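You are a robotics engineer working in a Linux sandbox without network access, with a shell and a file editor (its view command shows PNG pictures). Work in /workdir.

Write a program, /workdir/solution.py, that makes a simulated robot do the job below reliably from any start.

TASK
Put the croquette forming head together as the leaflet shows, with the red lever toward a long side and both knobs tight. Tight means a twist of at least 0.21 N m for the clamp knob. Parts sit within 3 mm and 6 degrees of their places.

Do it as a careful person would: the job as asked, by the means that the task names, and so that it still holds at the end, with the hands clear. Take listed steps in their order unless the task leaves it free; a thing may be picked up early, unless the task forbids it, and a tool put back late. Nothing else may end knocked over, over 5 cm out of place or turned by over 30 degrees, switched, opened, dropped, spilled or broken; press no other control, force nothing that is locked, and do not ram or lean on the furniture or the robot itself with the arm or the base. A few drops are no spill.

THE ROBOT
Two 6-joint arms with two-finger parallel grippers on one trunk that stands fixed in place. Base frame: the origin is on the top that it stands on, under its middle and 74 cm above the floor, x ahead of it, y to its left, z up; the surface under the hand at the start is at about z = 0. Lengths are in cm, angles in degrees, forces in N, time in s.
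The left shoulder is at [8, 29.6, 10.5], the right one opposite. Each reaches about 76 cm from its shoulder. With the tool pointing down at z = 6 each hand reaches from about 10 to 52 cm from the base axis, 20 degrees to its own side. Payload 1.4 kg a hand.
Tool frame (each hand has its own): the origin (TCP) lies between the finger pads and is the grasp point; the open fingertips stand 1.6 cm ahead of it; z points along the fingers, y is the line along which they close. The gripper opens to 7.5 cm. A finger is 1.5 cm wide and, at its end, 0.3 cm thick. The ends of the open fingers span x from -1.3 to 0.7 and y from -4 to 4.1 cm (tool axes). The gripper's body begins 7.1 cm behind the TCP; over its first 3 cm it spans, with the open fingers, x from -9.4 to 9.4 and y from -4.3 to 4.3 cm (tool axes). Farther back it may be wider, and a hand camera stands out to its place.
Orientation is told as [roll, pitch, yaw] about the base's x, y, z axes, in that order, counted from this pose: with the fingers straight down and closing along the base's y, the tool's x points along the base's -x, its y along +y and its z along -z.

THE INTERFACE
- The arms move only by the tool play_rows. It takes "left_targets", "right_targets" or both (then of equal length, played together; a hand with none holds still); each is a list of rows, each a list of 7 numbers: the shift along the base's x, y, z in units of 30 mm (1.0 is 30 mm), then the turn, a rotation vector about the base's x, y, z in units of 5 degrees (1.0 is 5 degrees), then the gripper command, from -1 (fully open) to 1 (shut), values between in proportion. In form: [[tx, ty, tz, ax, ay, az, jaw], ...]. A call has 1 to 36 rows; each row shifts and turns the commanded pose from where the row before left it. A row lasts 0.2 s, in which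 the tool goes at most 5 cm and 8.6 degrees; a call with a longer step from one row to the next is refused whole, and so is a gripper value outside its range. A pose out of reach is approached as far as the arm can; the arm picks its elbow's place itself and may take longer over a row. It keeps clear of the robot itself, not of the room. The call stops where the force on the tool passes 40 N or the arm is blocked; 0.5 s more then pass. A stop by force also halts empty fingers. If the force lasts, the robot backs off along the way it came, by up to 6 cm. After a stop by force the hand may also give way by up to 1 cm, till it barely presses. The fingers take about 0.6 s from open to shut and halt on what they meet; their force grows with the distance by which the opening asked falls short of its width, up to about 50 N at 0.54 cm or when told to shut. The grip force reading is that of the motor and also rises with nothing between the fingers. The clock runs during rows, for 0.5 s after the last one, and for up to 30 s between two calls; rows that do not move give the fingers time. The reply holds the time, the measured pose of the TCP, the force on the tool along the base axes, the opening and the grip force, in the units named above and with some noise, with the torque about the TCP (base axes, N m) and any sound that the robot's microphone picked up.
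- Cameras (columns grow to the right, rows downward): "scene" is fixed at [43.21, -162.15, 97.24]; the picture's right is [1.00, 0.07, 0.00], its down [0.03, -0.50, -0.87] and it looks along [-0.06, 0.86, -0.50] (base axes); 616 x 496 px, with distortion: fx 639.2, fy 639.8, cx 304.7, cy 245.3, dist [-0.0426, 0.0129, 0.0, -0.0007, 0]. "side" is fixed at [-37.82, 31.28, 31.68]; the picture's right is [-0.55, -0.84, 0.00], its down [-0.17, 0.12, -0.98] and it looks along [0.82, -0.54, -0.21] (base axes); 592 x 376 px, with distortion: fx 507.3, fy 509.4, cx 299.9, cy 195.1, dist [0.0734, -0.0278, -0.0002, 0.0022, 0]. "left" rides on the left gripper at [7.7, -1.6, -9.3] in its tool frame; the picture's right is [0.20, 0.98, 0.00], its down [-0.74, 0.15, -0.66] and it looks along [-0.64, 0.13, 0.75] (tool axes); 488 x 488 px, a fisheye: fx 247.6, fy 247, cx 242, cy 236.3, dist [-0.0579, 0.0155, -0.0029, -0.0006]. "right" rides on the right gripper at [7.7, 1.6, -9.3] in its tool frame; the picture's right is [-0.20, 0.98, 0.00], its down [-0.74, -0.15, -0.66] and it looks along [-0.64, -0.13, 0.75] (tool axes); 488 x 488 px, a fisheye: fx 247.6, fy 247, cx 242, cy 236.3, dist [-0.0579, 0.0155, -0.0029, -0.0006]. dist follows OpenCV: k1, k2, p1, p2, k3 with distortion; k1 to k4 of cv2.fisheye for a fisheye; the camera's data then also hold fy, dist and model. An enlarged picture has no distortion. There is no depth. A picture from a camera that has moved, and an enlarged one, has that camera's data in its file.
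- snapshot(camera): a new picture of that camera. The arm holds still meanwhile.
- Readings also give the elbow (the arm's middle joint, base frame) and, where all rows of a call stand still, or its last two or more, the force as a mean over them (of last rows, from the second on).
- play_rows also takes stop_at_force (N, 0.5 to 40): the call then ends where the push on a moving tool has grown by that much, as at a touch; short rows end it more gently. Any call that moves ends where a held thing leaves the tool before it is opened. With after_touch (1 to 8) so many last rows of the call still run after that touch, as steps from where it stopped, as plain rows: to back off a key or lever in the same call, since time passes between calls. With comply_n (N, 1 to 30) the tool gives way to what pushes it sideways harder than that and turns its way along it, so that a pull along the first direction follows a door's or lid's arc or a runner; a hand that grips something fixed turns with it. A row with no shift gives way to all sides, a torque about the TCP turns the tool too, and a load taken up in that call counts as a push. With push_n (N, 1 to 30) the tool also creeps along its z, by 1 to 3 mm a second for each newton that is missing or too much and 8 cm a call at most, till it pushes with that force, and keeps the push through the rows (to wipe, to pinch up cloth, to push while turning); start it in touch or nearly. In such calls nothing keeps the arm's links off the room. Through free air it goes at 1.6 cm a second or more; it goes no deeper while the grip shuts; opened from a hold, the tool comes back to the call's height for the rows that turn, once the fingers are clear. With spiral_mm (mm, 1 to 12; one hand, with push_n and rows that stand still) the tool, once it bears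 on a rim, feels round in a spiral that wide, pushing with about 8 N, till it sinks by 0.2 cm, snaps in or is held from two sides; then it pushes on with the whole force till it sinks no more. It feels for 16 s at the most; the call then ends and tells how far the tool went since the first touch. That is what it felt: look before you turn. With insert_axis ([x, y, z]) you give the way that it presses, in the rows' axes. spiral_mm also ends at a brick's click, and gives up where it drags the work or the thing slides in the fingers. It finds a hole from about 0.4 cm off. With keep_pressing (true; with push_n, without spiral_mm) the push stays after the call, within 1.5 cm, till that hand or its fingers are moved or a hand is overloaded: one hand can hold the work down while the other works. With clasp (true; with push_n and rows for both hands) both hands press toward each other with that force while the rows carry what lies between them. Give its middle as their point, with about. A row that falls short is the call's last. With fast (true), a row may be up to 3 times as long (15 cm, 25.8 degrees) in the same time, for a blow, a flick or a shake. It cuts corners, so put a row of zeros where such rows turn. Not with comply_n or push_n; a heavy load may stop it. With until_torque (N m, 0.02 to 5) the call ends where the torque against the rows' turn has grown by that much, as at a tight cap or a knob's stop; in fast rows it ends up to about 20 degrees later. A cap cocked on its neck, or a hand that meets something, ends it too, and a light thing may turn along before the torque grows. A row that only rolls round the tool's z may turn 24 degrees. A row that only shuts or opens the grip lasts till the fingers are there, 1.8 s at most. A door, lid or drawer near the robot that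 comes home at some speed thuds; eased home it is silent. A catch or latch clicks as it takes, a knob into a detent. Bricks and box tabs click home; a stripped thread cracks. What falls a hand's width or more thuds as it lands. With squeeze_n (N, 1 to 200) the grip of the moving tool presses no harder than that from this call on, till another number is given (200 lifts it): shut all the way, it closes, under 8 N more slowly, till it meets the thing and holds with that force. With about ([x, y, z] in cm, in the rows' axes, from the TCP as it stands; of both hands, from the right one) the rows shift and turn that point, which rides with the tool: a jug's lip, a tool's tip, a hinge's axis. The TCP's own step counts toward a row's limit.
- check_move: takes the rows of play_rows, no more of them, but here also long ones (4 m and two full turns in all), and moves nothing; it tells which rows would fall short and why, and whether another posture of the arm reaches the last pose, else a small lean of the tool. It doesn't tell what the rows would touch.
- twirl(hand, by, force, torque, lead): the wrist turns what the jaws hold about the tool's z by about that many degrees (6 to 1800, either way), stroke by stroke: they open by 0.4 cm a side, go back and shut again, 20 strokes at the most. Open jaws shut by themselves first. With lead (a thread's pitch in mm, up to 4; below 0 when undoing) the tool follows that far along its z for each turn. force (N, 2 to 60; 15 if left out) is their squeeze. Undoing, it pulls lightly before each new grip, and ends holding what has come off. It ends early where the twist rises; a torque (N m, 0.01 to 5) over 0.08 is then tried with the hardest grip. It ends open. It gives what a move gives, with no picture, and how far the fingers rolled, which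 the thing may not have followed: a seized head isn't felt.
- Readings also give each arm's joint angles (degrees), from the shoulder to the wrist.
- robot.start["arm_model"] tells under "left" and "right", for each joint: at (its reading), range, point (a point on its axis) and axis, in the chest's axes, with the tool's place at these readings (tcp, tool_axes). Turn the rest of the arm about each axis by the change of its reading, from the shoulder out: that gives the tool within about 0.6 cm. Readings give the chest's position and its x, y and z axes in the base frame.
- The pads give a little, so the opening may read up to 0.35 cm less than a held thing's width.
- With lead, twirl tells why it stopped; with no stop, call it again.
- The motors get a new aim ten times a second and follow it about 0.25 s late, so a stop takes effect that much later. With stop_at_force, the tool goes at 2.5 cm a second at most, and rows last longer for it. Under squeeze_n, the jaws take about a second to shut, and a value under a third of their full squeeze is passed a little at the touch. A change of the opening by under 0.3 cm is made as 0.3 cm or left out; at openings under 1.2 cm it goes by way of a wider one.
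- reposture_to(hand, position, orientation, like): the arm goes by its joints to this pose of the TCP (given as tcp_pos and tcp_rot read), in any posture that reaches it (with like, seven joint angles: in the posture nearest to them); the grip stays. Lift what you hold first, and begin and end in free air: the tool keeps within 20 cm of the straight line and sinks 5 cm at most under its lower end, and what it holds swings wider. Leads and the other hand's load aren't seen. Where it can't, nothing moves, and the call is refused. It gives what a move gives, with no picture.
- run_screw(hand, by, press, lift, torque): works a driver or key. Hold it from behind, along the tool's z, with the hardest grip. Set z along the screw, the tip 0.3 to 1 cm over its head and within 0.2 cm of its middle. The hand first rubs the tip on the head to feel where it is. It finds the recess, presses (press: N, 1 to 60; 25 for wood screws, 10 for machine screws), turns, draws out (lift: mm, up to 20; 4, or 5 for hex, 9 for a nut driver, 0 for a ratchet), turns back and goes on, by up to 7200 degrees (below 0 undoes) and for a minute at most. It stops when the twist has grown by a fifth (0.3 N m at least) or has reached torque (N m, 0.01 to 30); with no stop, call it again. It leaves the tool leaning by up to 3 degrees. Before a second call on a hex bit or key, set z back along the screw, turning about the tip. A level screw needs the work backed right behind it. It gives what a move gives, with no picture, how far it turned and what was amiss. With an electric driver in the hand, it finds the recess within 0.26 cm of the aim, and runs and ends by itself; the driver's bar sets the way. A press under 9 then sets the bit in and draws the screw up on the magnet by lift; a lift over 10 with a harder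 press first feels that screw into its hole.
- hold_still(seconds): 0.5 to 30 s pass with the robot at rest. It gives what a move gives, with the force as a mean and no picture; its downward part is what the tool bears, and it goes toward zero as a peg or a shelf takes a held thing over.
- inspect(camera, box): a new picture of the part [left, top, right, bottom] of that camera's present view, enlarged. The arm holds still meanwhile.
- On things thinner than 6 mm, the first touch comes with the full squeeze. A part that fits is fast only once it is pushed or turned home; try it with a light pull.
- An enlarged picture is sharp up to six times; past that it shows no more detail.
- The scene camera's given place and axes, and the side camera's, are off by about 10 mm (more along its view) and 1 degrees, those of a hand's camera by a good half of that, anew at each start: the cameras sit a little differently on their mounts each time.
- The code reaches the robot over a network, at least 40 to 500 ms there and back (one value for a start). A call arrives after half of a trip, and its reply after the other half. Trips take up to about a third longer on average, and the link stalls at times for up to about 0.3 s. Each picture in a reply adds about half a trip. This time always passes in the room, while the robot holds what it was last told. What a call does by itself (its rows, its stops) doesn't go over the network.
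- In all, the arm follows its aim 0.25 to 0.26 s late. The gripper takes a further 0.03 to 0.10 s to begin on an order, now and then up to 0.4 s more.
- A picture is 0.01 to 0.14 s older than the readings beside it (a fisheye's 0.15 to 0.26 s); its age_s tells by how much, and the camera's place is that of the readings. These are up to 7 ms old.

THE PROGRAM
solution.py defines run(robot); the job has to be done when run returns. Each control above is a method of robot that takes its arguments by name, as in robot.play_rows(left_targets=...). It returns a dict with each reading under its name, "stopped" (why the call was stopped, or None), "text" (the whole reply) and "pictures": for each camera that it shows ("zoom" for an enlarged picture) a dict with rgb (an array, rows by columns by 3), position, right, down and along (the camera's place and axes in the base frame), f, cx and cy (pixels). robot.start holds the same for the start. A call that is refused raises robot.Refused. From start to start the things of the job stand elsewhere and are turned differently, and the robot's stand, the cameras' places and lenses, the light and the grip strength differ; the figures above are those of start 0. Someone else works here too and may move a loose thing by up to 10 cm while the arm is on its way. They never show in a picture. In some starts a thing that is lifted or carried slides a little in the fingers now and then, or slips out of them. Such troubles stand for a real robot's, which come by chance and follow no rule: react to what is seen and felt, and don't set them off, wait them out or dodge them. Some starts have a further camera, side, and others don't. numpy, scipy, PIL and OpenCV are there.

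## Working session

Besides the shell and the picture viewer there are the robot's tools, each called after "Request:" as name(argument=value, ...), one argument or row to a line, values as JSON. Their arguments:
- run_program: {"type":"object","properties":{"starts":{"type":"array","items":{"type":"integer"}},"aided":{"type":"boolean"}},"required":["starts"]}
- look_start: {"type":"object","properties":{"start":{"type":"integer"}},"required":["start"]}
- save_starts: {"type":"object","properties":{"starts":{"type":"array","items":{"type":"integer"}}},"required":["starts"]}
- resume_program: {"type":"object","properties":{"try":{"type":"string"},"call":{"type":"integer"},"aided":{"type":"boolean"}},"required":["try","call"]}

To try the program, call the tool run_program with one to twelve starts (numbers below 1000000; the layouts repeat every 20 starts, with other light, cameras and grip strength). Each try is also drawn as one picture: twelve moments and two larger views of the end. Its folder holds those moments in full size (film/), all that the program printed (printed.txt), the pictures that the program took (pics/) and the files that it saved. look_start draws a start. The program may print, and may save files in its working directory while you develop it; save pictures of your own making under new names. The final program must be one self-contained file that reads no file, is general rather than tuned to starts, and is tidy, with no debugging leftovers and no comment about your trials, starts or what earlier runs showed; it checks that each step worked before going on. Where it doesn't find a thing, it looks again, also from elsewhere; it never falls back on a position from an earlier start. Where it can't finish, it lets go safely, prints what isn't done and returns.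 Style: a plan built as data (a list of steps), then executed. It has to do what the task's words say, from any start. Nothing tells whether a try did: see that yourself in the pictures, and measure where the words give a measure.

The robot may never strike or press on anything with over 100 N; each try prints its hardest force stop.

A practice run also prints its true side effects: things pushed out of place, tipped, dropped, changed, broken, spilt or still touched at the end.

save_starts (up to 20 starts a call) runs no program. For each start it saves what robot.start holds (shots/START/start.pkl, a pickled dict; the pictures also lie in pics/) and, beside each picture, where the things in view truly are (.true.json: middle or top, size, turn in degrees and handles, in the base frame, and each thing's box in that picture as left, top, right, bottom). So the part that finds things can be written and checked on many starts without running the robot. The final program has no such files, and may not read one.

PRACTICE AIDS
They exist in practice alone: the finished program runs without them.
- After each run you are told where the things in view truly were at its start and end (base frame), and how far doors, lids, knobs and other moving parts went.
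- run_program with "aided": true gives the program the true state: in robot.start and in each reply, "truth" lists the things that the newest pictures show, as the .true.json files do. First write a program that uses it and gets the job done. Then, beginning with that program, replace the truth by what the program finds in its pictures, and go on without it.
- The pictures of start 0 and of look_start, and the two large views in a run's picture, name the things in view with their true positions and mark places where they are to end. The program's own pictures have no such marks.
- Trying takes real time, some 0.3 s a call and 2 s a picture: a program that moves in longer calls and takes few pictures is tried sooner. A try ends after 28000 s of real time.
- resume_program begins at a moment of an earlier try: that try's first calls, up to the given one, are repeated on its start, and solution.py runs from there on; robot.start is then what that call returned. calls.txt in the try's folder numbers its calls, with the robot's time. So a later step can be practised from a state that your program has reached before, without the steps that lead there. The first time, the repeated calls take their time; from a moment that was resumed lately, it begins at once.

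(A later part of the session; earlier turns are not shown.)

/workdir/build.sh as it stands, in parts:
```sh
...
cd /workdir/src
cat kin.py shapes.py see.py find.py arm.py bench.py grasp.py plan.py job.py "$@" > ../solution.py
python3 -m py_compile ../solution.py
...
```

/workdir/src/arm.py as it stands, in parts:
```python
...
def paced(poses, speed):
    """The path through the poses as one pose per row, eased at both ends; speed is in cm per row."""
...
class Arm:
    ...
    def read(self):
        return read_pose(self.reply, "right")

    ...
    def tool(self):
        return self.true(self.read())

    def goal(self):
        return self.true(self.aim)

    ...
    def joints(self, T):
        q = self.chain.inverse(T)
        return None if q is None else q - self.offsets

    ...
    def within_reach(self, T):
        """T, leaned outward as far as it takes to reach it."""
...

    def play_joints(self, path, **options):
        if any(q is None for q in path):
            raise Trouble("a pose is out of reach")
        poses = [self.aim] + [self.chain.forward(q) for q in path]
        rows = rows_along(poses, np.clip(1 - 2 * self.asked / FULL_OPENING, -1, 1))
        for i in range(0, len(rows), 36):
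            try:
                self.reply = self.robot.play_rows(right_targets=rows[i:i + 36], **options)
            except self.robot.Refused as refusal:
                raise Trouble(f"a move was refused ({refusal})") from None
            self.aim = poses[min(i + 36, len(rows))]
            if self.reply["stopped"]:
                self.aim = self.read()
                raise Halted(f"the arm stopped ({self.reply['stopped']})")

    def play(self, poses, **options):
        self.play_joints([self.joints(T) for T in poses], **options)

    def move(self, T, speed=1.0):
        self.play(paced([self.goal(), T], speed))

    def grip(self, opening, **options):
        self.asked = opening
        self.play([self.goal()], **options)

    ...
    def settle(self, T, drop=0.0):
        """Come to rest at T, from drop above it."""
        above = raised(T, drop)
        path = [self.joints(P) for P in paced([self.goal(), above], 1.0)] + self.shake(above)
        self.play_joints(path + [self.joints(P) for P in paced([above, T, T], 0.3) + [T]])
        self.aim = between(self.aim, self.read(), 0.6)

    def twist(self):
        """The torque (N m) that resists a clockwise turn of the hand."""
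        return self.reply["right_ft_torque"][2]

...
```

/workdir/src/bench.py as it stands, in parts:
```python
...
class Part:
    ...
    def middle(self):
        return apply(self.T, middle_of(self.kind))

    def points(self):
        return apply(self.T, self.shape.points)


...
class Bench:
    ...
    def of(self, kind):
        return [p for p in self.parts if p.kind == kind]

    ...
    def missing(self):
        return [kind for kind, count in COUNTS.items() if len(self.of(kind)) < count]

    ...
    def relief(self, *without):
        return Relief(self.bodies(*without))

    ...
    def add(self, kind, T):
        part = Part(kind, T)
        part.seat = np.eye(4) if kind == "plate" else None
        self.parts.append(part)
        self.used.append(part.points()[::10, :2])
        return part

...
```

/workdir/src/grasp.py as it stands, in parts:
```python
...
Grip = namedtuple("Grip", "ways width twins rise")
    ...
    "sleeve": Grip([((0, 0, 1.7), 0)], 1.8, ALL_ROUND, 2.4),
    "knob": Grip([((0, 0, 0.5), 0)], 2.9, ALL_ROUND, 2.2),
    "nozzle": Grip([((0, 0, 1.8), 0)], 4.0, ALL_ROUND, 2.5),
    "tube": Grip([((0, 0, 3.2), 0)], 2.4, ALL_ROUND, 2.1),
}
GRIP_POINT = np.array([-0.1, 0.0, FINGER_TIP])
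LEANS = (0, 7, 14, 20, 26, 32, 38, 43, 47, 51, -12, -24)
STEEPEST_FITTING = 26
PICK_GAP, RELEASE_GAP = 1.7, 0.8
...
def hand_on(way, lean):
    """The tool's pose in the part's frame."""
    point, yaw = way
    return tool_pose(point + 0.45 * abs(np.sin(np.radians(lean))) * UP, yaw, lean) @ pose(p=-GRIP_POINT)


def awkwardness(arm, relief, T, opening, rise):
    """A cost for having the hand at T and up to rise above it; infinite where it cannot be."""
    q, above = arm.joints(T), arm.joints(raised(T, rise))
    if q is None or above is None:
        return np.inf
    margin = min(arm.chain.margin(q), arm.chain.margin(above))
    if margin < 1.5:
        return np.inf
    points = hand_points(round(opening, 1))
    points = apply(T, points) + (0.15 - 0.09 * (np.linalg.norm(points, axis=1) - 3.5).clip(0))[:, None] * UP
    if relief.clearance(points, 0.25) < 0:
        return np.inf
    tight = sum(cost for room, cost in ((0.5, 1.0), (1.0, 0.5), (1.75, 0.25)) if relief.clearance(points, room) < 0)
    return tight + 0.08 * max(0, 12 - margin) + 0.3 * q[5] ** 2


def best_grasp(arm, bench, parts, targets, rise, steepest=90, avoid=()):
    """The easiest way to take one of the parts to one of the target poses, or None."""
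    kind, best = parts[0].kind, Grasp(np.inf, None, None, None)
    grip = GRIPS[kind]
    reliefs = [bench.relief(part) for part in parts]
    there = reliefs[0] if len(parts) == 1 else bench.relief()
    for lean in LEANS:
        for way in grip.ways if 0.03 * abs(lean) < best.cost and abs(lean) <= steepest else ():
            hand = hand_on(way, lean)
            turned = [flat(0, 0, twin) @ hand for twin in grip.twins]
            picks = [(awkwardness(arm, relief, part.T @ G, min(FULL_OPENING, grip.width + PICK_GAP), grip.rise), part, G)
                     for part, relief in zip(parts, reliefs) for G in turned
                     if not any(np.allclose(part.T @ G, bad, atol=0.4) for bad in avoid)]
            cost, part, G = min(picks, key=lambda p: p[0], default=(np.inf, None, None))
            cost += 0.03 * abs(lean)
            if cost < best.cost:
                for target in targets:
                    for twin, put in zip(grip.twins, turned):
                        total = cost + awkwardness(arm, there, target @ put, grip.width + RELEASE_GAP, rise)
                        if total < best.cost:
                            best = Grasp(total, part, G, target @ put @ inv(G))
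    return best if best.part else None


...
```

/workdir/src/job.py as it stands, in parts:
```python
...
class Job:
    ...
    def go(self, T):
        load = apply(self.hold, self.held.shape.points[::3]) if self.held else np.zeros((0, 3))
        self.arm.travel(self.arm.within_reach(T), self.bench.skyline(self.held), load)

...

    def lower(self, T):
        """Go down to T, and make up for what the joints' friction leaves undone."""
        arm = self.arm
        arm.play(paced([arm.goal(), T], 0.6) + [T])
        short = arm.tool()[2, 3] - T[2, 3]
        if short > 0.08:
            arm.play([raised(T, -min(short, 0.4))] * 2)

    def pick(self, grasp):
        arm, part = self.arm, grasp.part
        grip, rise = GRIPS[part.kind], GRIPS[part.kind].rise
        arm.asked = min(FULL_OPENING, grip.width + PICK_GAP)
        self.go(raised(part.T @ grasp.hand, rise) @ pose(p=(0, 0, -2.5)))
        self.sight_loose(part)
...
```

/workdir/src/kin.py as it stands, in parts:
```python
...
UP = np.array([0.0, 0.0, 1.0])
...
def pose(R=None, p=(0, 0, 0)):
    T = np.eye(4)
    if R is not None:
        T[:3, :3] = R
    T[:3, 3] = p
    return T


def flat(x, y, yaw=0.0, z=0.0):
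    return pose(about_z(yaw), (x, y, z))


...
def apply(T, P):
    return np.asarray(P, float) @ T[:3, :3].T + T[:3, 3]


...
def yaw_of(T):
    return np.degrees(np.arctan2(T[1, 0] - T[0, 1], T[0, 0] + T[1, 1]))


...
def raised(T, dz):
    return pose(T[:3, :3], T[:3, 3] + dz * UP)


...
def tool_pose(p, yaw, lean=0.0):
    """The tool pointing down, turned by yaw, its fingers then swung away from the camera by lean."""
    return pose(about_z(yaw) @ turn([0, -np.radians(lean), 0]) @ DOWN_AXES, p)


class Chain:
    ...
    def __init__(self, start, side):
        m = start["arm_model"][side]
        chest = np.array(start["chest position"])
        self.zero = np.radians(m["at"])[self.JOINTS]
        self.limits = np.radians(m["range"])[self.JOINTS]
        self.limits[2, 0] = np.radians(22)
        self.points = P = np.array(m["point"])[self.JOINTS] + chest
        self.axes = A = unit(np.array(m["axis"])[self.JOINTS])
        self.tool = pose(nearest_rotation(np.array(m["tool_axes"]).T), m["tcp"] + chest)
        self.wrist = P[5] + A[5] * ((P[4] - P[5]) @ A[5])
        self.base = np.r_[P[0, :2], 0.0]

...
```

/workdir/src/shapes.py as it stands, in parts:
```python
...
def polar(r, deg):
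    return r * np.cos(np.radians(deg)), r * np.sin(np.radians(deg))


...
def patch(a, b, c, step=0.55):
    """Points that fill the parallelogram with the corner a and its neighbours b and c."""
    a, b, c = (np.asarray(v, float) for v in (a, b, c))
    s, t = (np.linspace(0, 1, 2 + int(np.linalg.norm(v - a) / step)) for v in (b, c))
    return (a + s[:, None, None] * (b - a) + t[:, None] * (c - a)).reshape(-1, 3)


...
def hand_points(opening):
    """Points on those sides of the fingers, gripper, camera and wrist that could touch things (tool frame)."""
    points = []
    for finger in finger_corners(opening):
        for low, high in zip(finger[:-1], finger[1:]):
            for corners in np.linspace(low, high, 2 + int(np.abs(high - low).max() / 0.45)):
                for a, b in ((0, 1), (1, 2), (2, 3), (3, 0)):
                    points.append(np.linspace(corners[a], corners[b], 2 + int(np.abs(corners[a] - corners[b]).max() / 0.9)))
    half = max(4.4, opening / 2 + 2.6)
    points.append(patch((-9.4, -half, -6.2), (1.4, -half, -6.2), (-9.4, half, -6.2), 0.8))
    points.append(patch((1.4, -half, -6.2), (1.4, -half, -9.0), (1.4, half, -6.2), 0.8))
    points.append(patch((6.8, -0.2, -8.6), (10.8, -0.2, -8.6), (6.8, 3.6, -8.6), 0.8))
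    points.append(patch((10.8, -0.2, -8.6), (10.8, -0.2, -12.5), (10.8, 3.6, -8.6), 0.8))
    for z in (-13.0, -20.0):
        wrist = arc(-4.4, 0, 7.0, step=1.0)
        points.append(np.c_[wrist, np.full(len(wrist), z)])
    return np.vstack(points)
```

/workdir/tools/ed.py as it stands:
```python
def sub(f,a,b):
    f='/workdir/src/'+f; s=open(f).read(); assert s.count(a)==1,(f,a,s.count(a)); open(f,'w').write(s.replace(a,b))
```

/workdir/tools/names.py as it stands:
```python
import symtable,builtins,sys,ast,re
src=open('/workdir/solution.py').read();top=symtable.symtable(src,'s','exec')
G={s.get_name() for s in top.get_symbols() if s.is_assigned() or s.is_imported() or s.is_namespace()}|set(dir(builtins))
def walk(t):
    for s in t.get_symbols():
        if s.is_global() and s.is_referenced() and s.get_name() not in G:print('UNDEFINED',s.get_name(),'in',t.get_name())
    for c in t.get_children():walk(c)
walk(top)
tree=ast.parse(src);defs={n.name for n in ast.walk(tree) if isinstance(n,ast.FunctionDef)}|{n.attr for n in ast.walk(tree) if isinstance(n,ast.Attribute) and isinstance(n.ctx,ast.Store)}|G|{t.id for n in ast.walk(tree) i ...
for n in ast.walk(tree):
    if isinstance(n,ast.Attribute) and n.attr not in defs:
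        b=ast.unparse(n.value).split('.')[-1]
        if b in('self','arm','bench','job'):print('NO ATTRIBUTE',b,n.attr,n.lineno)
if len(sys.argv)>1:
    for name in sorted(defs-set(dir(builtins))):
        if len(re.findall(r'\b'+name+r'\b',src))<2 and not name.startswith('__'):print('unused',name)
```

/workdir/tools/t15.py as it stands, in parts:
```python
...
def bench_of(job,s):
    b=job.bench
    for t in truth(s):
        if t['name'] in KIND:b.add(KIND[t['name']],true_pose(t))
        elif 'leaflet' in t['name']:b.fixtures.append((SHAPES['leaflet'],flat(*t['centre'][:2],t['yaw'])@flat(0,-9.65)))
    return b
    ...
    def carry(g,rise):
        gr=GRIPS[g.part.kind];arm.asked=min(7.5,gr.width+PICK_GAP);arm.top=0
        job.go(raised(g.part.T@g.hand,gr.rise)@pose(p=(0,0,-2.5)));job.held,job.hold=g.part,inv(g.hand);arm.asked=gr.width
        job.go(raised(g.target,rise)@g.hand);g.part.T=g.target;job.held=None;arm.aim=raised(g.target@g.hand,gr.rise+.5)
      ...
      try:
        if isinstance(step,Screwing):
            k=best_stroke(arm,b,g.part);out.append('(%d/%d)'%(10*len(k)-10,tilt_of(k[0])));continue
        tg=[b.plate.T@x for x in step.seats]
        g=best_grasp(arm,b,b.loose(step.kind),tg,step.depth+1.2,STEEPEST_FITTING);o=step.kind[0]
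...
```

```bash
cd /workdir && python3 - <<'E'
exec(open('/workdir/tools/ed.py').read())
sub('kin.py','np.radians(22)','np.radians(10)')
sub('shapes.py','''    points.append(patch((6.8, -0.2, -8.6), (10.8, -0.2, -8.6), (6.8, 3.6, -8.6), 0.8))
    points.append(patch((10.8, -0.2, -8.6), (10.8, -0.2, -12.5), (10.8, 3.6, -8.6), 0.8))
''','''    camera = [(6.2, -8.9), (9.3, -8.9), (10.1, -10.1), (10.1, -12.5)]
    for (x0, z0), (x1, z1) in zip(camera[:-1], camera[1:]):
        points.append(patch((x0, -0.6, z0), (x1, -0.6, z1), (x0, 3.8, z0), 0.8))
''')
sub('arm.py','''    def play_joints(self''','''    def above(self, T, rise, sway=0.5):
        """T raised, and drawn in toward the arm's base by up to sway times the rise if it cannot be reached else."""
        inward = np.r_[polar(-rise, self.polar(T[:3, 3])[0]), 0]
        for share in np.arange(0, sway + 0.01, 0.1):
            P = pose(T[:3, :3], T[:3, 3] + rise * UP + share * inward)
            if self.margin(P) > 1.5:
                break
        return P

    def play_joints(self''')
sub('arm.py','''        above = raised(T, drop)
''','''        above = self.above(T, drop)
''')
sub('arm.py','''    def twist(self):''','''    def lower(self, T):
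        """Go down to T in stages, each from where the hand has really got to; gives the height still missing."""
        self.move(raised(T, 0.6), 0.6)
        for _ in range(2):
            short = self.tool()[2, 3] - T[2, 3]
            if short > 0.1:
                self.move(raised(self.goal(), -min(short, 0.9)), 0.3)
        return self.tool()[2, 3] - T[2, 3]

    def lift(self, rise):
        self.move(self.within_reach(self.above(self.goal(), rise)), 0.8)

    def twist(self):''')
sub('arm.py','''        self.play(paced([self.goal(), T], speed))''','''        self.play(paced([self.goal(), T], speed) + [T])''')
sub('grasp.py','''"knob": Grip([((0, 0, 0.5), 0)], 2.9''','''"knob": Grip([((0, 0, 0.6), 0), ((0, 0, 1.0), 0)], 2.9''')
sub('grasp.py','''"tube": Grip([((0, 0, 3.2), 0)], 2.4''','''"tube": Grip([((0, 0, 3.3), 0)], 2.4''')
sub('grasp.py','''    return tool_pose(point + 0.45 * abs(np.sin(np.radians(lean))) * UP, yaw, lean) @ pose(p=-GRIP_POINT)
''','''    slope = np.sin(np.radians(lean))
    return tool_pose(np.add(point, (*polar(0.5 * max(slope, 0), yaw), 0.45 * abs(slope))), yaw, lean) @ pose(p=-GRIP_POINT)
''')
sub('grasp.py','''def awkwardness(arm, relief, T, opening, rise):
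    """A cost for having the hand at T and up to rise above it; infinite where it cannot be."""
    q, above = arm.joints(T), arm.joints(raised(T, rise))
    if q is None or above is None:
        return np.inf
    margin = min(arm.chain.margin(q), arm.chain.margin(above))
    if margin < 1.5:
''','''def awkwardness(arm, relief, T, opening, rise, sway=0.0):
    """A cost for having the hand at T and up to rise above it; infinite where it cannot be."""
    margin = arm.margin(T)
    if margin > 1.5:
        margin = min(margin, arm.margin(arm.above(T, rise, sway)))
    if margin <= 1.5:
''')
sub('grasp.py','return tight + 0.08 * max(0, 12 - margin) + 0.3 * q[5] ** 2','''q = arm.joints(T)
    return tight + 0.08 * max(0, 12 - margin) + 0.03 * max(0, 35 - np.degrees(q[2])) + 0.3 * q[5] ** 2''')
sub('grasp.py','grip.width + PICK_GAP), grip.rise), part, G)','grip.width + PICK_GAP), grip.rise, 0.5), part, G)')
sub('grasp.py','43, 47, 51, -12','43, 47, 50, -12')
sub('../tools/t15.py','job.go(raised(g.part.T@g.hand,gr.rise)@','job.go(arm.above(g.part.T@g.hand,gr.rise)@')
sub('../tools/t15.py','if isinstance(step,Screwing):\n','if isinstance(step,Screwing):\n            if g is None: continue\n')
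E
(python3 tools/t15.py 0 1 2 3 4 5 6 7 8 9 > /tmp/o1 2>&1 &  python3 tools/t15.py 10 11 12 13 14 15 16 17 18 19 > /tmp/o2 2>&1; wait); cat /tmp/o1 /tmp/o2 | sed 's/j j j j j//'
```

```text
0 4s 659  j r s s b k (180/0) k (160/14) n[43/46 1.5] t[43/-38 1.4]^16
1 3s 660  j r s s b k (180/0) k (180/7) n[38/-8 1.1] t^16
2 3s 670  j r s s b k (180/0) k (180/0) n[43/0 1.3] t^16
3 3s 612  j r s s b k (120/19) k (180/0) n t^16
4 3s 624  j r s s b k (180/0) k (160/7) n t^16
5 2s 595  j r s s b k (180/0) k (180/0) n t^16
6 3s 658  j:19/-63 2.3 r s s b k (180/0) k[32/5 1.2] (180/7) n t^16
7 3s 701  j[32/-11 1.0] r s s b:11/35 2.8 k (180/0) k (120/14) n[38/19 1.5] t^16
8 3s 599  j:7/55 2.8 r s s b k (180/7) k:FAIL(r68,23 spots) n t^16
9 3s 610  j r s s b k (180/0) k (180/7) n[38/-42 1.3] t^16
10 3s 584  j r s s b k (180/0) k (180/0) n t^16
11 3s 601  j r s s b k (180/0) k (180/7) n t^16
12 3s 642  j r s s b k (180/0) k (180/7) n[38/-8 1.1] t:11/37 2.3^16
13 3s 619  j r s s b k (180/0) k (180/0) n t^16
14 3s 634  j r s s b k (180/0) k (180/0) n[32/-15 1.0] t^16
15 3s 739  j[11/28 0.7] r s s[38/3 1.1] b k (180/0) k (180/7) n t^16
16 3s 710  j:25/46 2.0 r s s[43/-15 1.3] b k (180/0) k (180/0) n[32/-4 1.0] t^16
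17 3s 680  j r:25/-7 2.2 s s b:24/-106 4.5 k (180/0) k (180/0) n t^16
18 3s 669  j r s s b:24/-107 3.6 k (180/0) k (180/0) n t[43/2 1.3]^16
19 3s 672  j:0/-108 2.9 r s s b k (180/0) k (180/0) n[32/-6 1.0] t^16
```

```bash
cd /workdir && cat > /tmp/t.py <<'E'
exec(open('/workdir/tools/t15.py').read().split("if __name__")[0])
job=Job(R);arm=job.arm;b=bench_of(job,8)
k=max(b.of('knob'),key=lambda p:p.T[0,3]);az,r=arm.polar(k.middle());print(az,r)
for p in b.parts: 
    if p.kind in('jaw','ring','sleeve','bridge'): p.T=flat(-20,40)
rel=b.relief(k)
for z in (.6,1.0,1.2):
  for lean in (47,50,52,54):
    for dy in (0,):
        T=k.T@hand_on(((0,0,z),az+dy-yaw_of(k.T)),lean);q=arm.joints(T);P=apply(T,hand_points(4.6))
        print(z,lean,None if q is None else np.degrees(q).round(), 'low %.2f'%P[np.linalg.norm(hand_points(4.6),axis=1)>8][:,2].min(), awkwardness(arm,rel,T,4.6,2.2,.5))
E
python3 /tmp/t.py
```

```text
8.600693657051183 68.87452359181876
0.6 47 None low 1.22 inf
0.6 50 [ 9. 73. 24. 32. 90. -0.] low 0.49 inf
0.6 52 [ 9. 68. 36. 24. 90. -0.] low 0.01 inf
0.6 54 [ 9. 65. 44. 17. 90. -0.] low -0.47 inf
1.0 47 None low 1.62 inf
1.0 50 [ 9. 74. 22. 34. 90. -0.] low 0.89 inf
1.0 52 [ 9. 68. 35. 25. 90. -0.] low 0.41 inf
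1.0 54 [ 9. 65. 43. 18. 90. -0.] low -0.07 inf
1.2 47 None low 1.82 inf
1.2 50 [ 9. 74. 21. 35. 90. -0.] low 1.09 inf
1.2 52 [ 9. 68. 35. 25. 90. -0.] low 0.61 inf
1.2 54 [ 9. 65. 43. 19. 90. -0.] low 0.13 inf
```

```bash
cd /workdir && ls -la . src tools && cat build.sh && wc -l src/*.py
```

```text
.:
total 120
drwxr-xr-x  9 agent agent  4096 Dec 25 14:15 .
drwxr-xr-x 22 root  root   4096 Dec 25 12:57 ..
drwxr-xr-x  2 agent agent  4096 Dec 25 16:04 __pycache__
-rwxr-xr-x  1 agent agent   195 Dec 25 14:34 build.sh
drwxr-xr-x  2 agent agent  4096 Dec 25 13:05 pics
drwxr-xr-x 49 agent agent  4096 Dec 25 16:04 runs
drwxr-xr-x 22 agent agent  4096 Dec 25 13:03 shots
-rw-r--r--  1 agent agent 78854 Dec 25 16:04 solution.py
drwxr-xr-x  2 agent agent  4096 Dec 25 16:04 src
drwxr-xr-x  3 agent agent  4096 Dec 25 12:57 start0
drwxr-xr-x  2 agent agent  4096 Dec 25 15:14 tools

src:
total 168
drwxr-xr-x 2 agent agent  4096 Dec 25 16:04 .
drwxr-xr-x 9 agent agent  4096 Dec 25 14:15 ..
-rw-r--r-- 1 agent agent 12520 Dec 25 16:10 arm.py
-rw-r--r-- 1 agent agent  4251 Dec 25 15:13 bench.py
-rw-r--r-- 1 agent agent    40 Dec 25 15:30 cfg.py
-rw-r--r-- 1 agent agent  4793 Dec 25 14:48 debug.py
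-rw-r--r-- 1 agent agent  1089 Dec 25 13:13 exp1.py
-rw-r--r-- 1 agent agent   878 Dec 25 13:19 exp2.py
-rw-r--r-- 1 agent agent   699 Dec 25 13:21 exp3.py
-rw-r--r-- 1 agent agent  2092 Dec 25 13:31 exp4.py
-rw-r--r-- 1 agent agent   898 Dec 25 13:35 exp5.py
-rw-r--r-- 1 agent agent   301 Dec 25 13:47 exp6.py
-rw-r--r-- 1 agent agent  1427 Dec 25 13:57 exp7.py
-rw-r--r-- 1 agent agent  2264 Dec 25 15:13 exp8.py
-rw-r--r-- 1 agent agent  1459 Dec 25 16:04 exp9.py
-rw-r--r-- 1 agent agent  1555 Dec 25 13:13 exp_common.py
-rw-r--r-- 1 agent agent  5889 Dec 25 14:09 find.py
-rw-r--r-- 1 agent agent  4370 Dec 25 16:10 grasp.py
-rw-r--r-- 1 agent agent 19238 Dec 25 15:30 job.py
-rw-r--r-- 1 agent agent  4627 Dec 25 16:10 kin.py
-rw-r--r-- 1 agent agent  3532 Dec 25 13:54 kin_old.py
-rw-r--r-- 1 agent agent   519 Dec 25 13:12 log.py
-rw-r--r-- 1 agent agent   789 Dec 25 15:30 main_dev.py
-rw-r--r-- 1 agent agent  1674 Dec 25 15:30 plan.py
-rw-r--r-- 1 agent agent  8117 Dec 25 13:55 see.py
-rw-r--r-- 1 agent agent 12966 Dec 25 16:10 shapes.py

tools:
total 736
drwxr-xr-x 2 agent agent   4096 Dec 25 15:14 .
drwxr-xr-x 9 agent agent   4096 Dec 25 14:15 ..
-rw-r--r-- 1 agent agent 571562 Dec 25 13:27 cal005.pkl
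-rw-r--r-- 1 agent agent   1829 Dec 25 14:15 dev.py
-rw-r--r-- 1 agent agent    132 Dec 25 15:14 ed.py
-rw-r--r-- 1 agent agent  24595 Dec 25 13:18 fits005.pkl
-rw-r--r-- 1 agent agent    704 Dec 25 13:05 mont.py
-rw-r--r-- 1 agent agent   1196 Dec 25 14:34 names.py
-rw-r--r-- 1 agent agent    871 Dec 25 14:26 ov.py
-rw-r--r-- 1 agent agent   1707 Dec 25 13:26 par1.pkl
-rw-r--r-- 1 agent agent   2594 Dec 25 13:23 params.py
-rw-r--r-- 1 agent agent    891 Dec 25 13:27 plot.py
-rw-r--r-- 1 agent agent   1095 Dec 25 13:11 rect.py
-rw-r--r-- 1 agent agent  10019 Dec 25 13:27 res1.pkl
-rw-r--r-- 1 agent agent  10019 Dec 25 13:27 res18.pkl
-rw-r--r-- 1 agent agent  10019 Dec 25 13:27 res3.pkl
-rw-r--r-- 1 agent agent    637 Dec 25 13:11 t1.py
-rw-r--r-- 1 agent agent   1246 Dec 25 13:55 t10.py
-rw-r--r-- 1 agent agent   2237 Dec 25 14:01 t11.py
-rw-r--r-- 1 agent agent   2907 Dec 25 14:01 t12.py
-rw-r--r-- 1 agent agent   1085 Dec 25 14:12 t13.py
-rw-r--r-- 1 agent agent   1897 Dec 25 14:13 t14.py
-rw-r--r-- 1 agent agent   2943 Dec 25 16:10 t15.py
-rw-r--r-- 1 agent agent    987 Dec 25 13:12 t2.py
-rw-r--r-- 1 agent agent   1124 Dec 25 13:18 t3.py
-rw-r--r-- 1 agent agent   4178 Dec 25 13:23 t4.py
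-rw-r--r-- 1 agent agent   1292 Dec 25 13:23 t5.py
-rw-r--r-- 1 agent agent   1377 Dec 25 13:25 t6.py
-rw-r--r-- 1 agent agent   1395 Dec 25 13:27 t7.py
-rw-r--r-- 1 agent agent   1803 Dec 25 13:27 t8.py
-rw-r--r-- 1 agent agent   3803 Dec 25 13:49 t9.py
-rwxr-xr-x 1 agent agent    171 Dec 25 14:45 tl.sh
#!/bin/bash
cd /workdir/src
cat kin.py shapes.py see.py find.py arm.py bench.py grasp.py plan.py job.py "$@" > ../solution.py
python3 -m py_compile ../solution.py
python3 /workdir/tools/names.py
  274 src/arm.py
  112 src/bench.py
    1 src/cfg.py
   73 src/debug.py
   23 src/exp1.py
   18 src/exp2.py
   13 src/exp3.py
   33 src/exp4.py
   15 src/exp5.py
    9 src/exp6.py
   23 src/exp7.py
   36 src/exp8.py
   22 src/exp9.py
   30 src/exp_common.py
  114 src/find.py
   87 src/grasp.py
  399 src/job.py
  152 src/kin.py
  125 src/kin_old.py
   10 src/log.py
   19 src/main_dev.py
   27 src/plan.py
  176 src/see.py
  282 src/shapes.py
 2073 total
```

```bash
cd /workdir && cat src/kin.py src/shapes.py
```

```text
from collections import namedtuple
from functools import lru_cache
from itertools import groupby

import cv2
import numpy as np
from scipy.optimize import least_squares
from scipy.spatial import ConvexHull
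from scipy.spatial.transform import Rotation

UP = np.array([0.0, 0.0, 1.0])
DOWN_AXES = np.diag([-1.0, 1.0, -1.0])


def turn(vec):
    """Rotation matrix of a rotation vector (radians)."""
    x, y, z = vec
    a = (x * x + y * y + z * z) ** 0.5
    if a < 1e-12:
        return np.eye(3)
    k = np.array([[0, -z, y], [z, 0, -x], [-y, x, 0]]) / a
    return np.eye(3) + np.sin(a) * k + (1 - np.cos(a)) * k @ k


def turn_of(R):
    return Rotation.from_matrix(R).as_rotvec()


def about_z(deg):
    return turn([0, 0, np.radians(deg)])


def pose(R=None, p=(0, 0, 0)):
    T = np.eye(4)
    if R is not None:
        T[:3, :3] = R
    T[:3, 3] = p
    return T


def flat(x, y, yaw=0.0, z=0.0):
    return pose(about_z(yaw), (x, y, z))


def inv(T):
    return pose(T[:3, :3].T, -T[:3, :3].T @ T[:3, 3])


def apply(T, P):
    return np.asarray(P, float) @ T[:3, :3].T + T[:3, 3]


def nudge(T, d):
    """T shifted by d[:3] and turned by d[3:] in its own frame."""
    return T @ pose(turn(d[3:]), d[:3])


def gap(A, B):
    """The d for which nudge(A, d) is B."""
    D = inv(A) @ B
    return np.r_[D[:3, 3], turn_of(D[:3, :3])]


def yaw_of(T):
    return np.degrees(np.arctan2(T[1, 0] - T[0, 1], T[0, 0] + T[1, 1]))


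def wrap(deg, period=360.0):
    return (deg + period / 2) % period - period / 2


def unit(v):
    v = np.asarray(v, float)
    return v / (np.linalg.norm(v, axis=-1, keepdims=True) + 1e-12)


def nearest_rotation(M):
    u, _, vt = np.linalg.svd(M)
    return u @ vt


def cross(a, b):
    return np.array([a[1] * b[2] - a[2] * b[1], a[2] * b[0] - a[0] * b[2], a[0] * b[1] - a[1] * b[0]])


def angle_about(axis, a, b):
    """The turn about the axis that takes a toward b (radians)."""
    return np.arctan2(axis @ cross(a, b), a @ b - (a @ axis) * (b @ axis))


def raised(T, dz):
    return pose(T[:3, :3], T[:3, 3] + dz * UP)


def tilt_of(T):
    return np.degrees(np.arccos(min(1.0, abs(T[2, 2]))))


def tool_pose(p, yaw, lean=0.0):
    """The tool pointing down, turned by yaw, its fingers then swung away from the camera by lean."""
    return pose(about_z(yaw) @ turn([0, -np.radians(lean), 0]) @ DOWN_AXES, p)


class Chain:
    """Forward and inverse kinematics of one arm, in the base frame."""

    JOINTS = [0, 1, 3, 4, 5, 6]

    def __init__(self, start, side):
        m = start["arm_model"][side]
        chest = np.array(start["chest position"])
        self.zero = np.radians(m["at"])[self.JOINTS]
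        self.limits = np.radians(m["range"])[self.JOINTS]
        self.limits[2, 0] = np.radians(10)
        self.points = P = np.array(m["point"])[self.JOINTS] + chest
        self.axes = A = unit(np.array(m["axis"])[self.JOINTS])
        self.tool = pose(nearest_rotation(np.array(m["tool_axes"]).T), m["tcp"] + chest)
        self.wrist = P[5] + A[5] * ((P[4] - P[5]) @ A[5])
        self.base = np.r_[P[0, :2], 0.0]

    def forward(self, q):
        T = self.tool
        for point, axis, angle in zip(self.points[::-1], self.axes[::-1], (q - self.zero)[::-1]):
            R = turn(axis * angle)
            T = pose(R, point - R @ point) @ T
        return T

    def inverse(self, T):
        """The elbow-up joint angles that reach T (limits not applied), or None."""
        P, A, d = self.points, self.axes, np.zeros(6)
        D = T @ inv(self.tool)
        wrist = apply(D, self.wrist) - P[0]
        d[0] = angle_about(A[0], self.wrist - P[0], wrist)
        back = turn(-d[0] * A[0])
        R = back @ D[:3, :3]
        pitch = angle_about(A[1], A[5], R @ A[5])
        pitched = turn(pitch * A[1])
        span = P[0] + back @ wrist + pitched @ (P[3] - self.wrist) - P[1]
        upper, fore, span = (v - A[1] * (v @ A[1]) for v in (P[2] - P[1], P[3] - P[2], span))
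        bend = (span @ span - upper @ upper - fore @ fore) / (2 * np.sqrt((upper @ upper) * (fore @ fore)))
        if abs(bend) > 0.999:
            return None
        d[2] = np.arccos(bend) - angle_about(A[1], upper, fore)
        d[1] = angle_about(A[1], upper + turn(d[2] * A[1]) @ fore, span)
        d[3] = pitch - d[1] - d[2]
        d[4] = angle_about(A[4], A[5], pitched.T @ R @ A[5])
        d[5] = angle_about(A[5], A[4], (pitched @ turn(d[4] * A[4])).T @ R @ A[4])
        return wrap(self.zero + d, 2 * np.pi)

    def margin(self, q):
        """Degrees to the nearest joint limit."""
        return np.degrees(np.minimum(q - self.limits[:, 0], self.limits[:, 1] - q).min())


# ---------------------------------------------------------------- part models (cm)

def arc(cx, cy, r, a0=0.0, a1=360.0, step=0.1):
    n = max(4, int(abs(np.radians(a1 - a0)) * r / step), int(abs(a1 - a0) / 10))
    a = np.radians(np.linspace(a0, a1, n + 1))
    return np.c_[cx + r * np.cos(a), cy + r * np.sin(a)]


def resample(loop, step=0.1):
    """Evenly spaced points and unit tangents of a closed outline."""
    loop = np.vstack([loop, loop[:1]])
    seg = np.diff(loop, axis=0)
    length = np.hypot(*seg.T)
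    keep = length > 1e-9
    first, seg, length = loop[:-1][keep], seg[keep], length[keep]
    ends = np.cumsum(length)
    n = max(24, int(ends[-1] / step))
    s = (np.arange(n) + 0.5) * ends[-1] / n
    i = np.searchsorted(ends, s)
    along = seg[i] / length[i, None]
    return first[i] + along * (s - ends[i] + length[i])[:, None], along


class Slab:
    """An outline with round holes, extruded from z0 to z1."""

    CELL = 0.04

    def __init__(self, outline, holes, z0, z1):
        self.z0, self.z1, self.holes, self.depth = z0, z1, holes, None
        self.outline = outline
        self.middle = (outline.min(0) + outline.max(0)) / 2
        self.radius = np.hypot(*(outline - self.middle).T).max()

    def tiers(self):
        """Outlines, each with the height that the body has within it."""
        return [(self.z1, self.outline)]

    def inside(self, xy):
        """How deep points lie within the outline (negative outside)."""
        half = self.radius + 1.0
        if self.depth is None:
            n = int(2 * half / self.CELL) + 1
            mask = np.zeros((n, n), np.uint8)
            cells = lambda p: np.round((p - self.middle + half) / self.CELL * 16).astype(np.int32)
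            cv2.fillPoly(mask, [cells(self.outline)], 1, shift=4)
            for hole in self.holes:
                cv2.fillPoly(mask, [cells(arc(*hole))], 0, shift=4)
            self.depth = (cv2.distanceTransform(mask, cv2.DIST_L2, 5) - 1.0
                          - cv2.distanceTransform(1 - mask, cv2.DIST_L2, 5)) * self.CELL
        ij = np.clip(((xy - self.middle + half) / self.CELL + 0.5).astype(int), 0, len(self.depth) - 1)
        return self.depth[ij[..., 1], ij[..., 0]]

    def blocks(self, P, eye, grow):
        """Which sight lines from the points P to the eye pass through the slab."""
        d = eye - P
        dz = np.where(np.abs(d[:, 2]) < 1e-6, 1e-6, d[:, 2])
        ta, tb = (self.z0 - grow - P[:, 2]) / dz, (self.z1 + grow - P[:, 2]) / dz
        o, e = P[:, :2] - self.middle, d[:, :2]
        a, b = (e * e).sum(1) + 1e-9, (o * e).sum(1)
        disc = b * b - a * ((o * o).sum(1) - (self.radius + grow) ** 2)
        root = np.sqrt(np.maximum(disc, 0))
        t0 = np.maximum(np.maximum(np.minimum(ta, tb), (-b - root) / a), 0)
        t1 = np.minimum(np.minimum(np.maximum(ta, tb), (-b + root) / a), 1)
        hit = (disc > 0) & (t1 > t0)
        i = np.nonzero(hit)[0]
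        if len(i):
            t = t0[i, None] + (t1 - t0)[i, None] * np.linspace(0, 1, 9)
            hit[i] = (self.inside(P[i, None, :2] + t[..., None] * e[i, None]) > -grow).any(1)
        return hit


class Solid:
    """The convex hull of some points."""

    def __init__(self, points):
        self.points, self.planes = points, ConvexHull(points).equations

    def tiers(self):
        z = self.points[:, 2]
        chords = np.linspace(self.points[:, None], self.points[None], 60).reshape(-1, 3)
        levels = np.arange(z.min(), z.max() - 0.5, 1.0)
        return [(level + 1.0, cv2.convexHull(chords[chords[:, 2] >= level, :2].astype(np.float32))[:, 0]) for level in levels]

    def blocks(self, P, eye, grow):
        at_point = P @ self.planes[:, :3].T + self.planes[:, 3] - grow
        at_eye = self.planes[:, :3] @ eye + self.planes[:, 3] - grow
        t = at_point / (at_point - at_eye + 1e-9)
        enters = np.where(at_point > 0, np.where(at_eye > 0, 2, t), 0).max(1)
        return enters < np.where(at_eye > 0, t, 1).min(1)


class Shape:
    """A part as edges to look for in pictures and slabs that hide them."""

    def __init__(self):
        self.points, self.tangents = np.zeros((0, 3)), np.zeros((0, 3))
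        self.posts, self.slabs = [], []

    def rim(self, loop, z):
        p, t = resample(loop)
        self.points = np.vstack([self.points, np.c_[p, np.full(len(p), z)]])
        self.tangents = np.vstack([self.tangents, np.c_[t, np.zeros(len(t))]])

    def line(self, corners, step=0.1):
        for a, b in zip(corners[:-1], corners[1:]):
            n = max(1, int(np.linalg.norm(b - a) / step))
            self.points = np.vstack([self.points, a + (b - a) * (np.arange(n)[:, None] + 0.5) / n])
            self.tangents = np.vstack([self.tangents, np.tile(unit(b - a), (n, 1))])
        return self

    def slab(self, outline, holes, z0, z1, corners=()):
        self.slabs.append(Slab(outline, holes, z0, z1))
        for loop in [outline] + [arc(*h) for h in holes]:
            self.rim(loop, z0)
            self.rim(loop, z1)
        self.posts += [(x, y, 0.0, z0, z1) for x, y in corners]
        return self

    def post(self, x, y, r, z0, z1, bevel=0.0, bore=0.0, mouth=0.0, foot=True):
        """An upright cylinder with a bevelled top and, optionally, a countersunk bore."""
        self.slabs.append(Slab(arc(x, y, r), [(x, y, bore + mouth)] if bore else [], z0, z1 - bevel))
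        self.posts.append((x, y, r, z0, z1 - bevel))
        self.rim(arc(x, y, r), z1 - bevel)
        if foot:
            self.rim(arc(x, y, r), z0)
        if bevel:
            self.slabs.append(Slab(arc(x, y, r - bevel / 2), [(x, y, bore + mouth)] if bore else [], z0, z1))
            self.rim(arc(x, y, r - bevel), z1)
        if bore:
            self.rim(arc(x, y, bore + mouth), z1)
        if mouth:
            self.rim(arc(x, y, bore), z1 - mouth)
        return self

    def edges(self, eye):
        """Edge points and tangents, with the posts' outlines as seen from the eye."""
        P, T = [self.points], [self.tangents]
        for x, y, r, z0, z1 in self.posts:
            n = max(3, int((z1 - z0) / 0.1))
            z = z0 + (z1 - z0) * (np.arange(n) + 1.0) / (n + 1)
            reach = np.hypot(eye[0] - x, eye[1] - y)
            if reach < 1.5 * r:
                continue
            toward, spread = np.arctan2(eye[1] - y, eye[0] - x), np.arccos(r / reach)
            for a in (toward + spread, toward - spread)[:2 if r else 1]:
                P.append(np.c_[np.full(n, x + r * np.cos(a)), np.full(n, y + r * np.sin(a)), z])
                T.append(np.tile(UP, (n, 1)))
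        return np.vstack(P), np.vstack(T)

    def blocks(self, P, eye, grow):
        hit = np.zeros(len(P), bool)
        for slab in self.slabs:
            hit |= slab.blocks(P, eye, grow)
        return hit


def polar(r, deg):
    return r * np.cos(np.radians(deg)), r * np.sin(np.radians(deg))


PLATE_TOP, STUD_X, STUD_TOP, PIN_TOP = 1.6, 7.84, 7.28, 2.71
PIN = np.array([4.695, 0.577, 0.0])
PEG = np.array([2.905, 1.112, 0.0])
JAW_TOP, RING_TOP, SLEEVE_TOP, BRIDGE_TOP, KNOB_TOP, NOZZLE_TOP, TUBE_TOP = 1.4, 0.6, 3.2, 1.0, 1.8, 3.4, 4.4
SPIGOT, SHANK, LEVER = 0.9, 3.0, 8.6
JAW_TIP = np.array([0.152, 1.16])
SIXTHS = [about_z(60 * k) for k in range(6)]


def make_shapes():
    corners = [arc(x * 7.91, y * 4.905, 1.58, a, a + 90) for x, y, a in ((1, 1, 0), (-1, 1, 90), (-1, -1, 180), (1, -1, 270))]
    plate = Shape().slab(np.vstack(corners), [(0, 0, 1.56)], 0.48, PLATE_TOP)
    for R in SIXTHS:
        plate.post(*(R @ PIN)[:2], 0.295, PLATE_TOP, PIN_TOP, bevel=0.11)
    for x in (STUD_X, -STUD_X):
        plate.post(x, 0, 0.385, PLATE_TOP, STUD_TOP, bevel=0.06)

    sector = np.vstack([JAW_TIP, arc(0, 0, 5.802, -19.15, 39.2)])
    jaw = Shape().slab(sector, [(*PIN[:2], 0.375)], 0.02, JAW_TOP - 0.015, corners=sector[[0, 1, -1]])
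    jaw.post(*PEG[:2], 0.6, JAW_TOP - 0.015, 3.0, bevel=0.15, foot=False)

    disc = np.vstack([arc(0, 0, 5.585, -77.5, 257.5), arc(0, -8.7, 1.21, 180, 360)])
    ring = Shape().slab(disc, [(0, 0, 1.495)] + [(*(R @ [2.891, 1.112, 0])[:2], 0.755) for R in SIXTHS], 0, RING_TOP)
    ring.post(0, -LEVER, 0.895, RING_TOP, 3.4, bevel=0.2)

    bar = np.vstack([arc(7.8, 0, 1.571, -81, 81), [[0.23, 2.768], [-0.23, 2.768]],
                     arc(-7.8, 0, 1.571, 99, 261), [[-0.23, -2.768], [0.23, -2.768]]])
    bridge = Shape().slab(bar, [(0, 0, 1.576), (7.8, 0, 0.49), (-7.8, 0, 0.49)], 0.03, BRIDGE_TOP - 0.01)

    def on_board(x, up):
        return np.array([x, up * np.sin(np.radians(27.3)), up * np.cos(np.radians(27.3))])

    leaflet = Shape().line([on_board(-21, 29.6), on_board(-21, 0), on_board(21, 0), on_board(21, 29.6)], 0.4)
    for up in (9.6, 18.1, 26.5):
        leaflet.line([on_board(-20, up), on_board(20, up)], 1.0)
    for x in (-10, 0, 10):
        leaflet.line([on_board(x, 1), on_board(x, 26.5)], 1.0)
    leaflet.slabs.append(Solid(np.array([p for x in (-21, 21) for p in (on_board(x, 0), on_board(x, 29.6), (x, 19.3, 0))])))
    return {
        "leaflet": leaflet, "plate": plate, "jaw": jaw, "ring": ring, "bridge": bridge,
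        "sleeve": Shape().post(0, 0, 0.89, 0.03, SLEEVE_TOP - 0.02, bore=0.45, mouth=0.1),
        "knob": Shape().post(0, 0, 1.472, 0.38, KNOB_TOP, bore=0.455).post(0, 0, 1.05, 0, 0.38),
        "nozzle": Shape().post(0, 0, 1.985, SPIGOT + 0.02, NOZZLE_TOP - 0.01, bore=0.855, mouth=0.145).post(0, 0, 1.49, 0.07, SPIGOT + 0.02),
        "tube": Shape().post(0, 0, 1.185, SHANK + 0.01, TUBE_TOP - 0.01, bore=0.505).post(0, 0, 0.8, 0.07, SHANK + 0.01),
    }


SHAPES = make_shapes()

# Cross sections of a finger from its tip up: front z, x and outer y; back z, x and outer y; inner y.
FINGER = np.array([[1.6, 0.5, 0.28, 1.6, -0.53, 0.17, 0.0], [1.27, 0.52, 0.335, 1.0, -1.07, 0.27, -0.02],
                   [-1.16, 0.536, 0.76, -0.63, -2.61, 0.8, 0.05], [-3.2, 0.556, 1.6, -3.17, -4.86, 1.7, 0.21],
                   [-4.6, 0.6, 2.15, -4.1, -7.0, 2.2, 0.3], [-6.0, 0.6, 2.3, -4.6, -9.3, 2.3, 0.35]])
FINGER_TIP, FULL_OPENING = 1.6, 7.5


def box_corners(xs, ys, zs):
    return np.array([(x, y, z) for x in xs for y in ys for z in zs], float)


def stands_shape(base):
    """The robot's own column and the feet of its arms; base is where one arm stands."""
    stands = Shape().post(0, 0, 5.0, 0, 4.5).post(0, 0, 3.2, 0, 45)
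    for y in (base[1], -base[1]):
        foot = box_corners((0.5, 9), (y - 10, y + 10), (0,))[[0, 1, 3, 2], :2]
        stands.post(base[0], y, 5.2, 0, 22).slab(foot, [], 0, 0.6)
    return stands


def finger_corners(opening):
    """Per finger and section: the front inner, front outer, back outer and back inner corner (tool frame)."""
    one = np.array([[(xf, yi, zf), (xf, yf, zf), (xb, yb, zb), (xb, yi, zb)] for zf, xf, yf, zb, xb, yb, yi in FINGER])
    one[..., 1] += opening / 2
    return one, one * [1, -1, 1]


def gripper_shape(opening):
    """The gripper as what it hides from the hand's camera."""
    shape = Shape()
    for finger in finger_corners(opening):
        shape.slabs += [Solid(finger[i:i + 2].reshape(-1, 3)) for i in range(len(FINGER) - 1)]
    shape.slabs.append(Solid(box_corners((-9.3, 1.4), (-6.3, 6.3), (-22, -6.0))))
    return shape


def finger_outline(opening):
    """The edges of the open fingers that stand out against the table."""
    shape = Shape()
    for finger in finger_corners(opening):
        shape.line(np.vstack([finger[3::-1, 1], finger[0, 0], finger[:4, 3]]), 0.04)
    return shape


def patch(a, b, c, step=0.55):
    """Points that fill the parallelogram with the corner a and its neighbours b and c."""
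    a, b, c = (np.asarray(v, float) for v in (a, b, c))
    s, t = (np.linspace(0, 1, 2 + int(np.linalg.norm(v - a) / step)) for v in (b, c))
    return (a + s[:, None, None] * (b - a) + t[:, None] * (c - a)).reshape(-1, 3)


@lru_cache(maxsize=None)
def hand_points(opening):
    """Points on those sides of the fingers, gripper, camera and wrist that could touch things (tool frame)."""
    points = []
    for finger in finger_corners(opening):
        for low, high in zip(finger[:-1], finger[1:]):
            for corners in np.linspace(low, high, 2 + int(np.abs(high - low).max() / 0.45)):
                for a, b in ((0, 1), (1, 2), (2, 3), (3, 0)):
                    points.append(np.linspace(corners[a], corners[b], 2 + int(np.abs(corners[a] - corners[b]).max() / 0.9)))
    half = max(4.4, opening / 2 + 2.6)
    points.append(patch((-9.4, -half, -6.2), (1.4, -half, -6.2), (-9.4, half, -6.2), 0.8))
    points.append(patch((1.4, -half, -6.2), (1.4, -half, -9.0), (1.4, half, -6.2), 0.8))
    camera = [(6.2, -8.9), (9.3, -8.9), (10.1, -10.1), (10.1, -12.5)]
    for (x0, z0), (x1, z1) in zip(camera[:-1], camera[1:]):
        points.append(patch((x0, -0.6, z0), (x1, -0.6, z1), (x0, 3.8, z0), 0.8))
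    for z in (-13.0, -20.0):
        wrist = arc(-4.4, 0, 7.0, step=1.0)
        points.append(np.c_[wrist, np.full(len(wrist), z)])
    return np.vstack(points)
```

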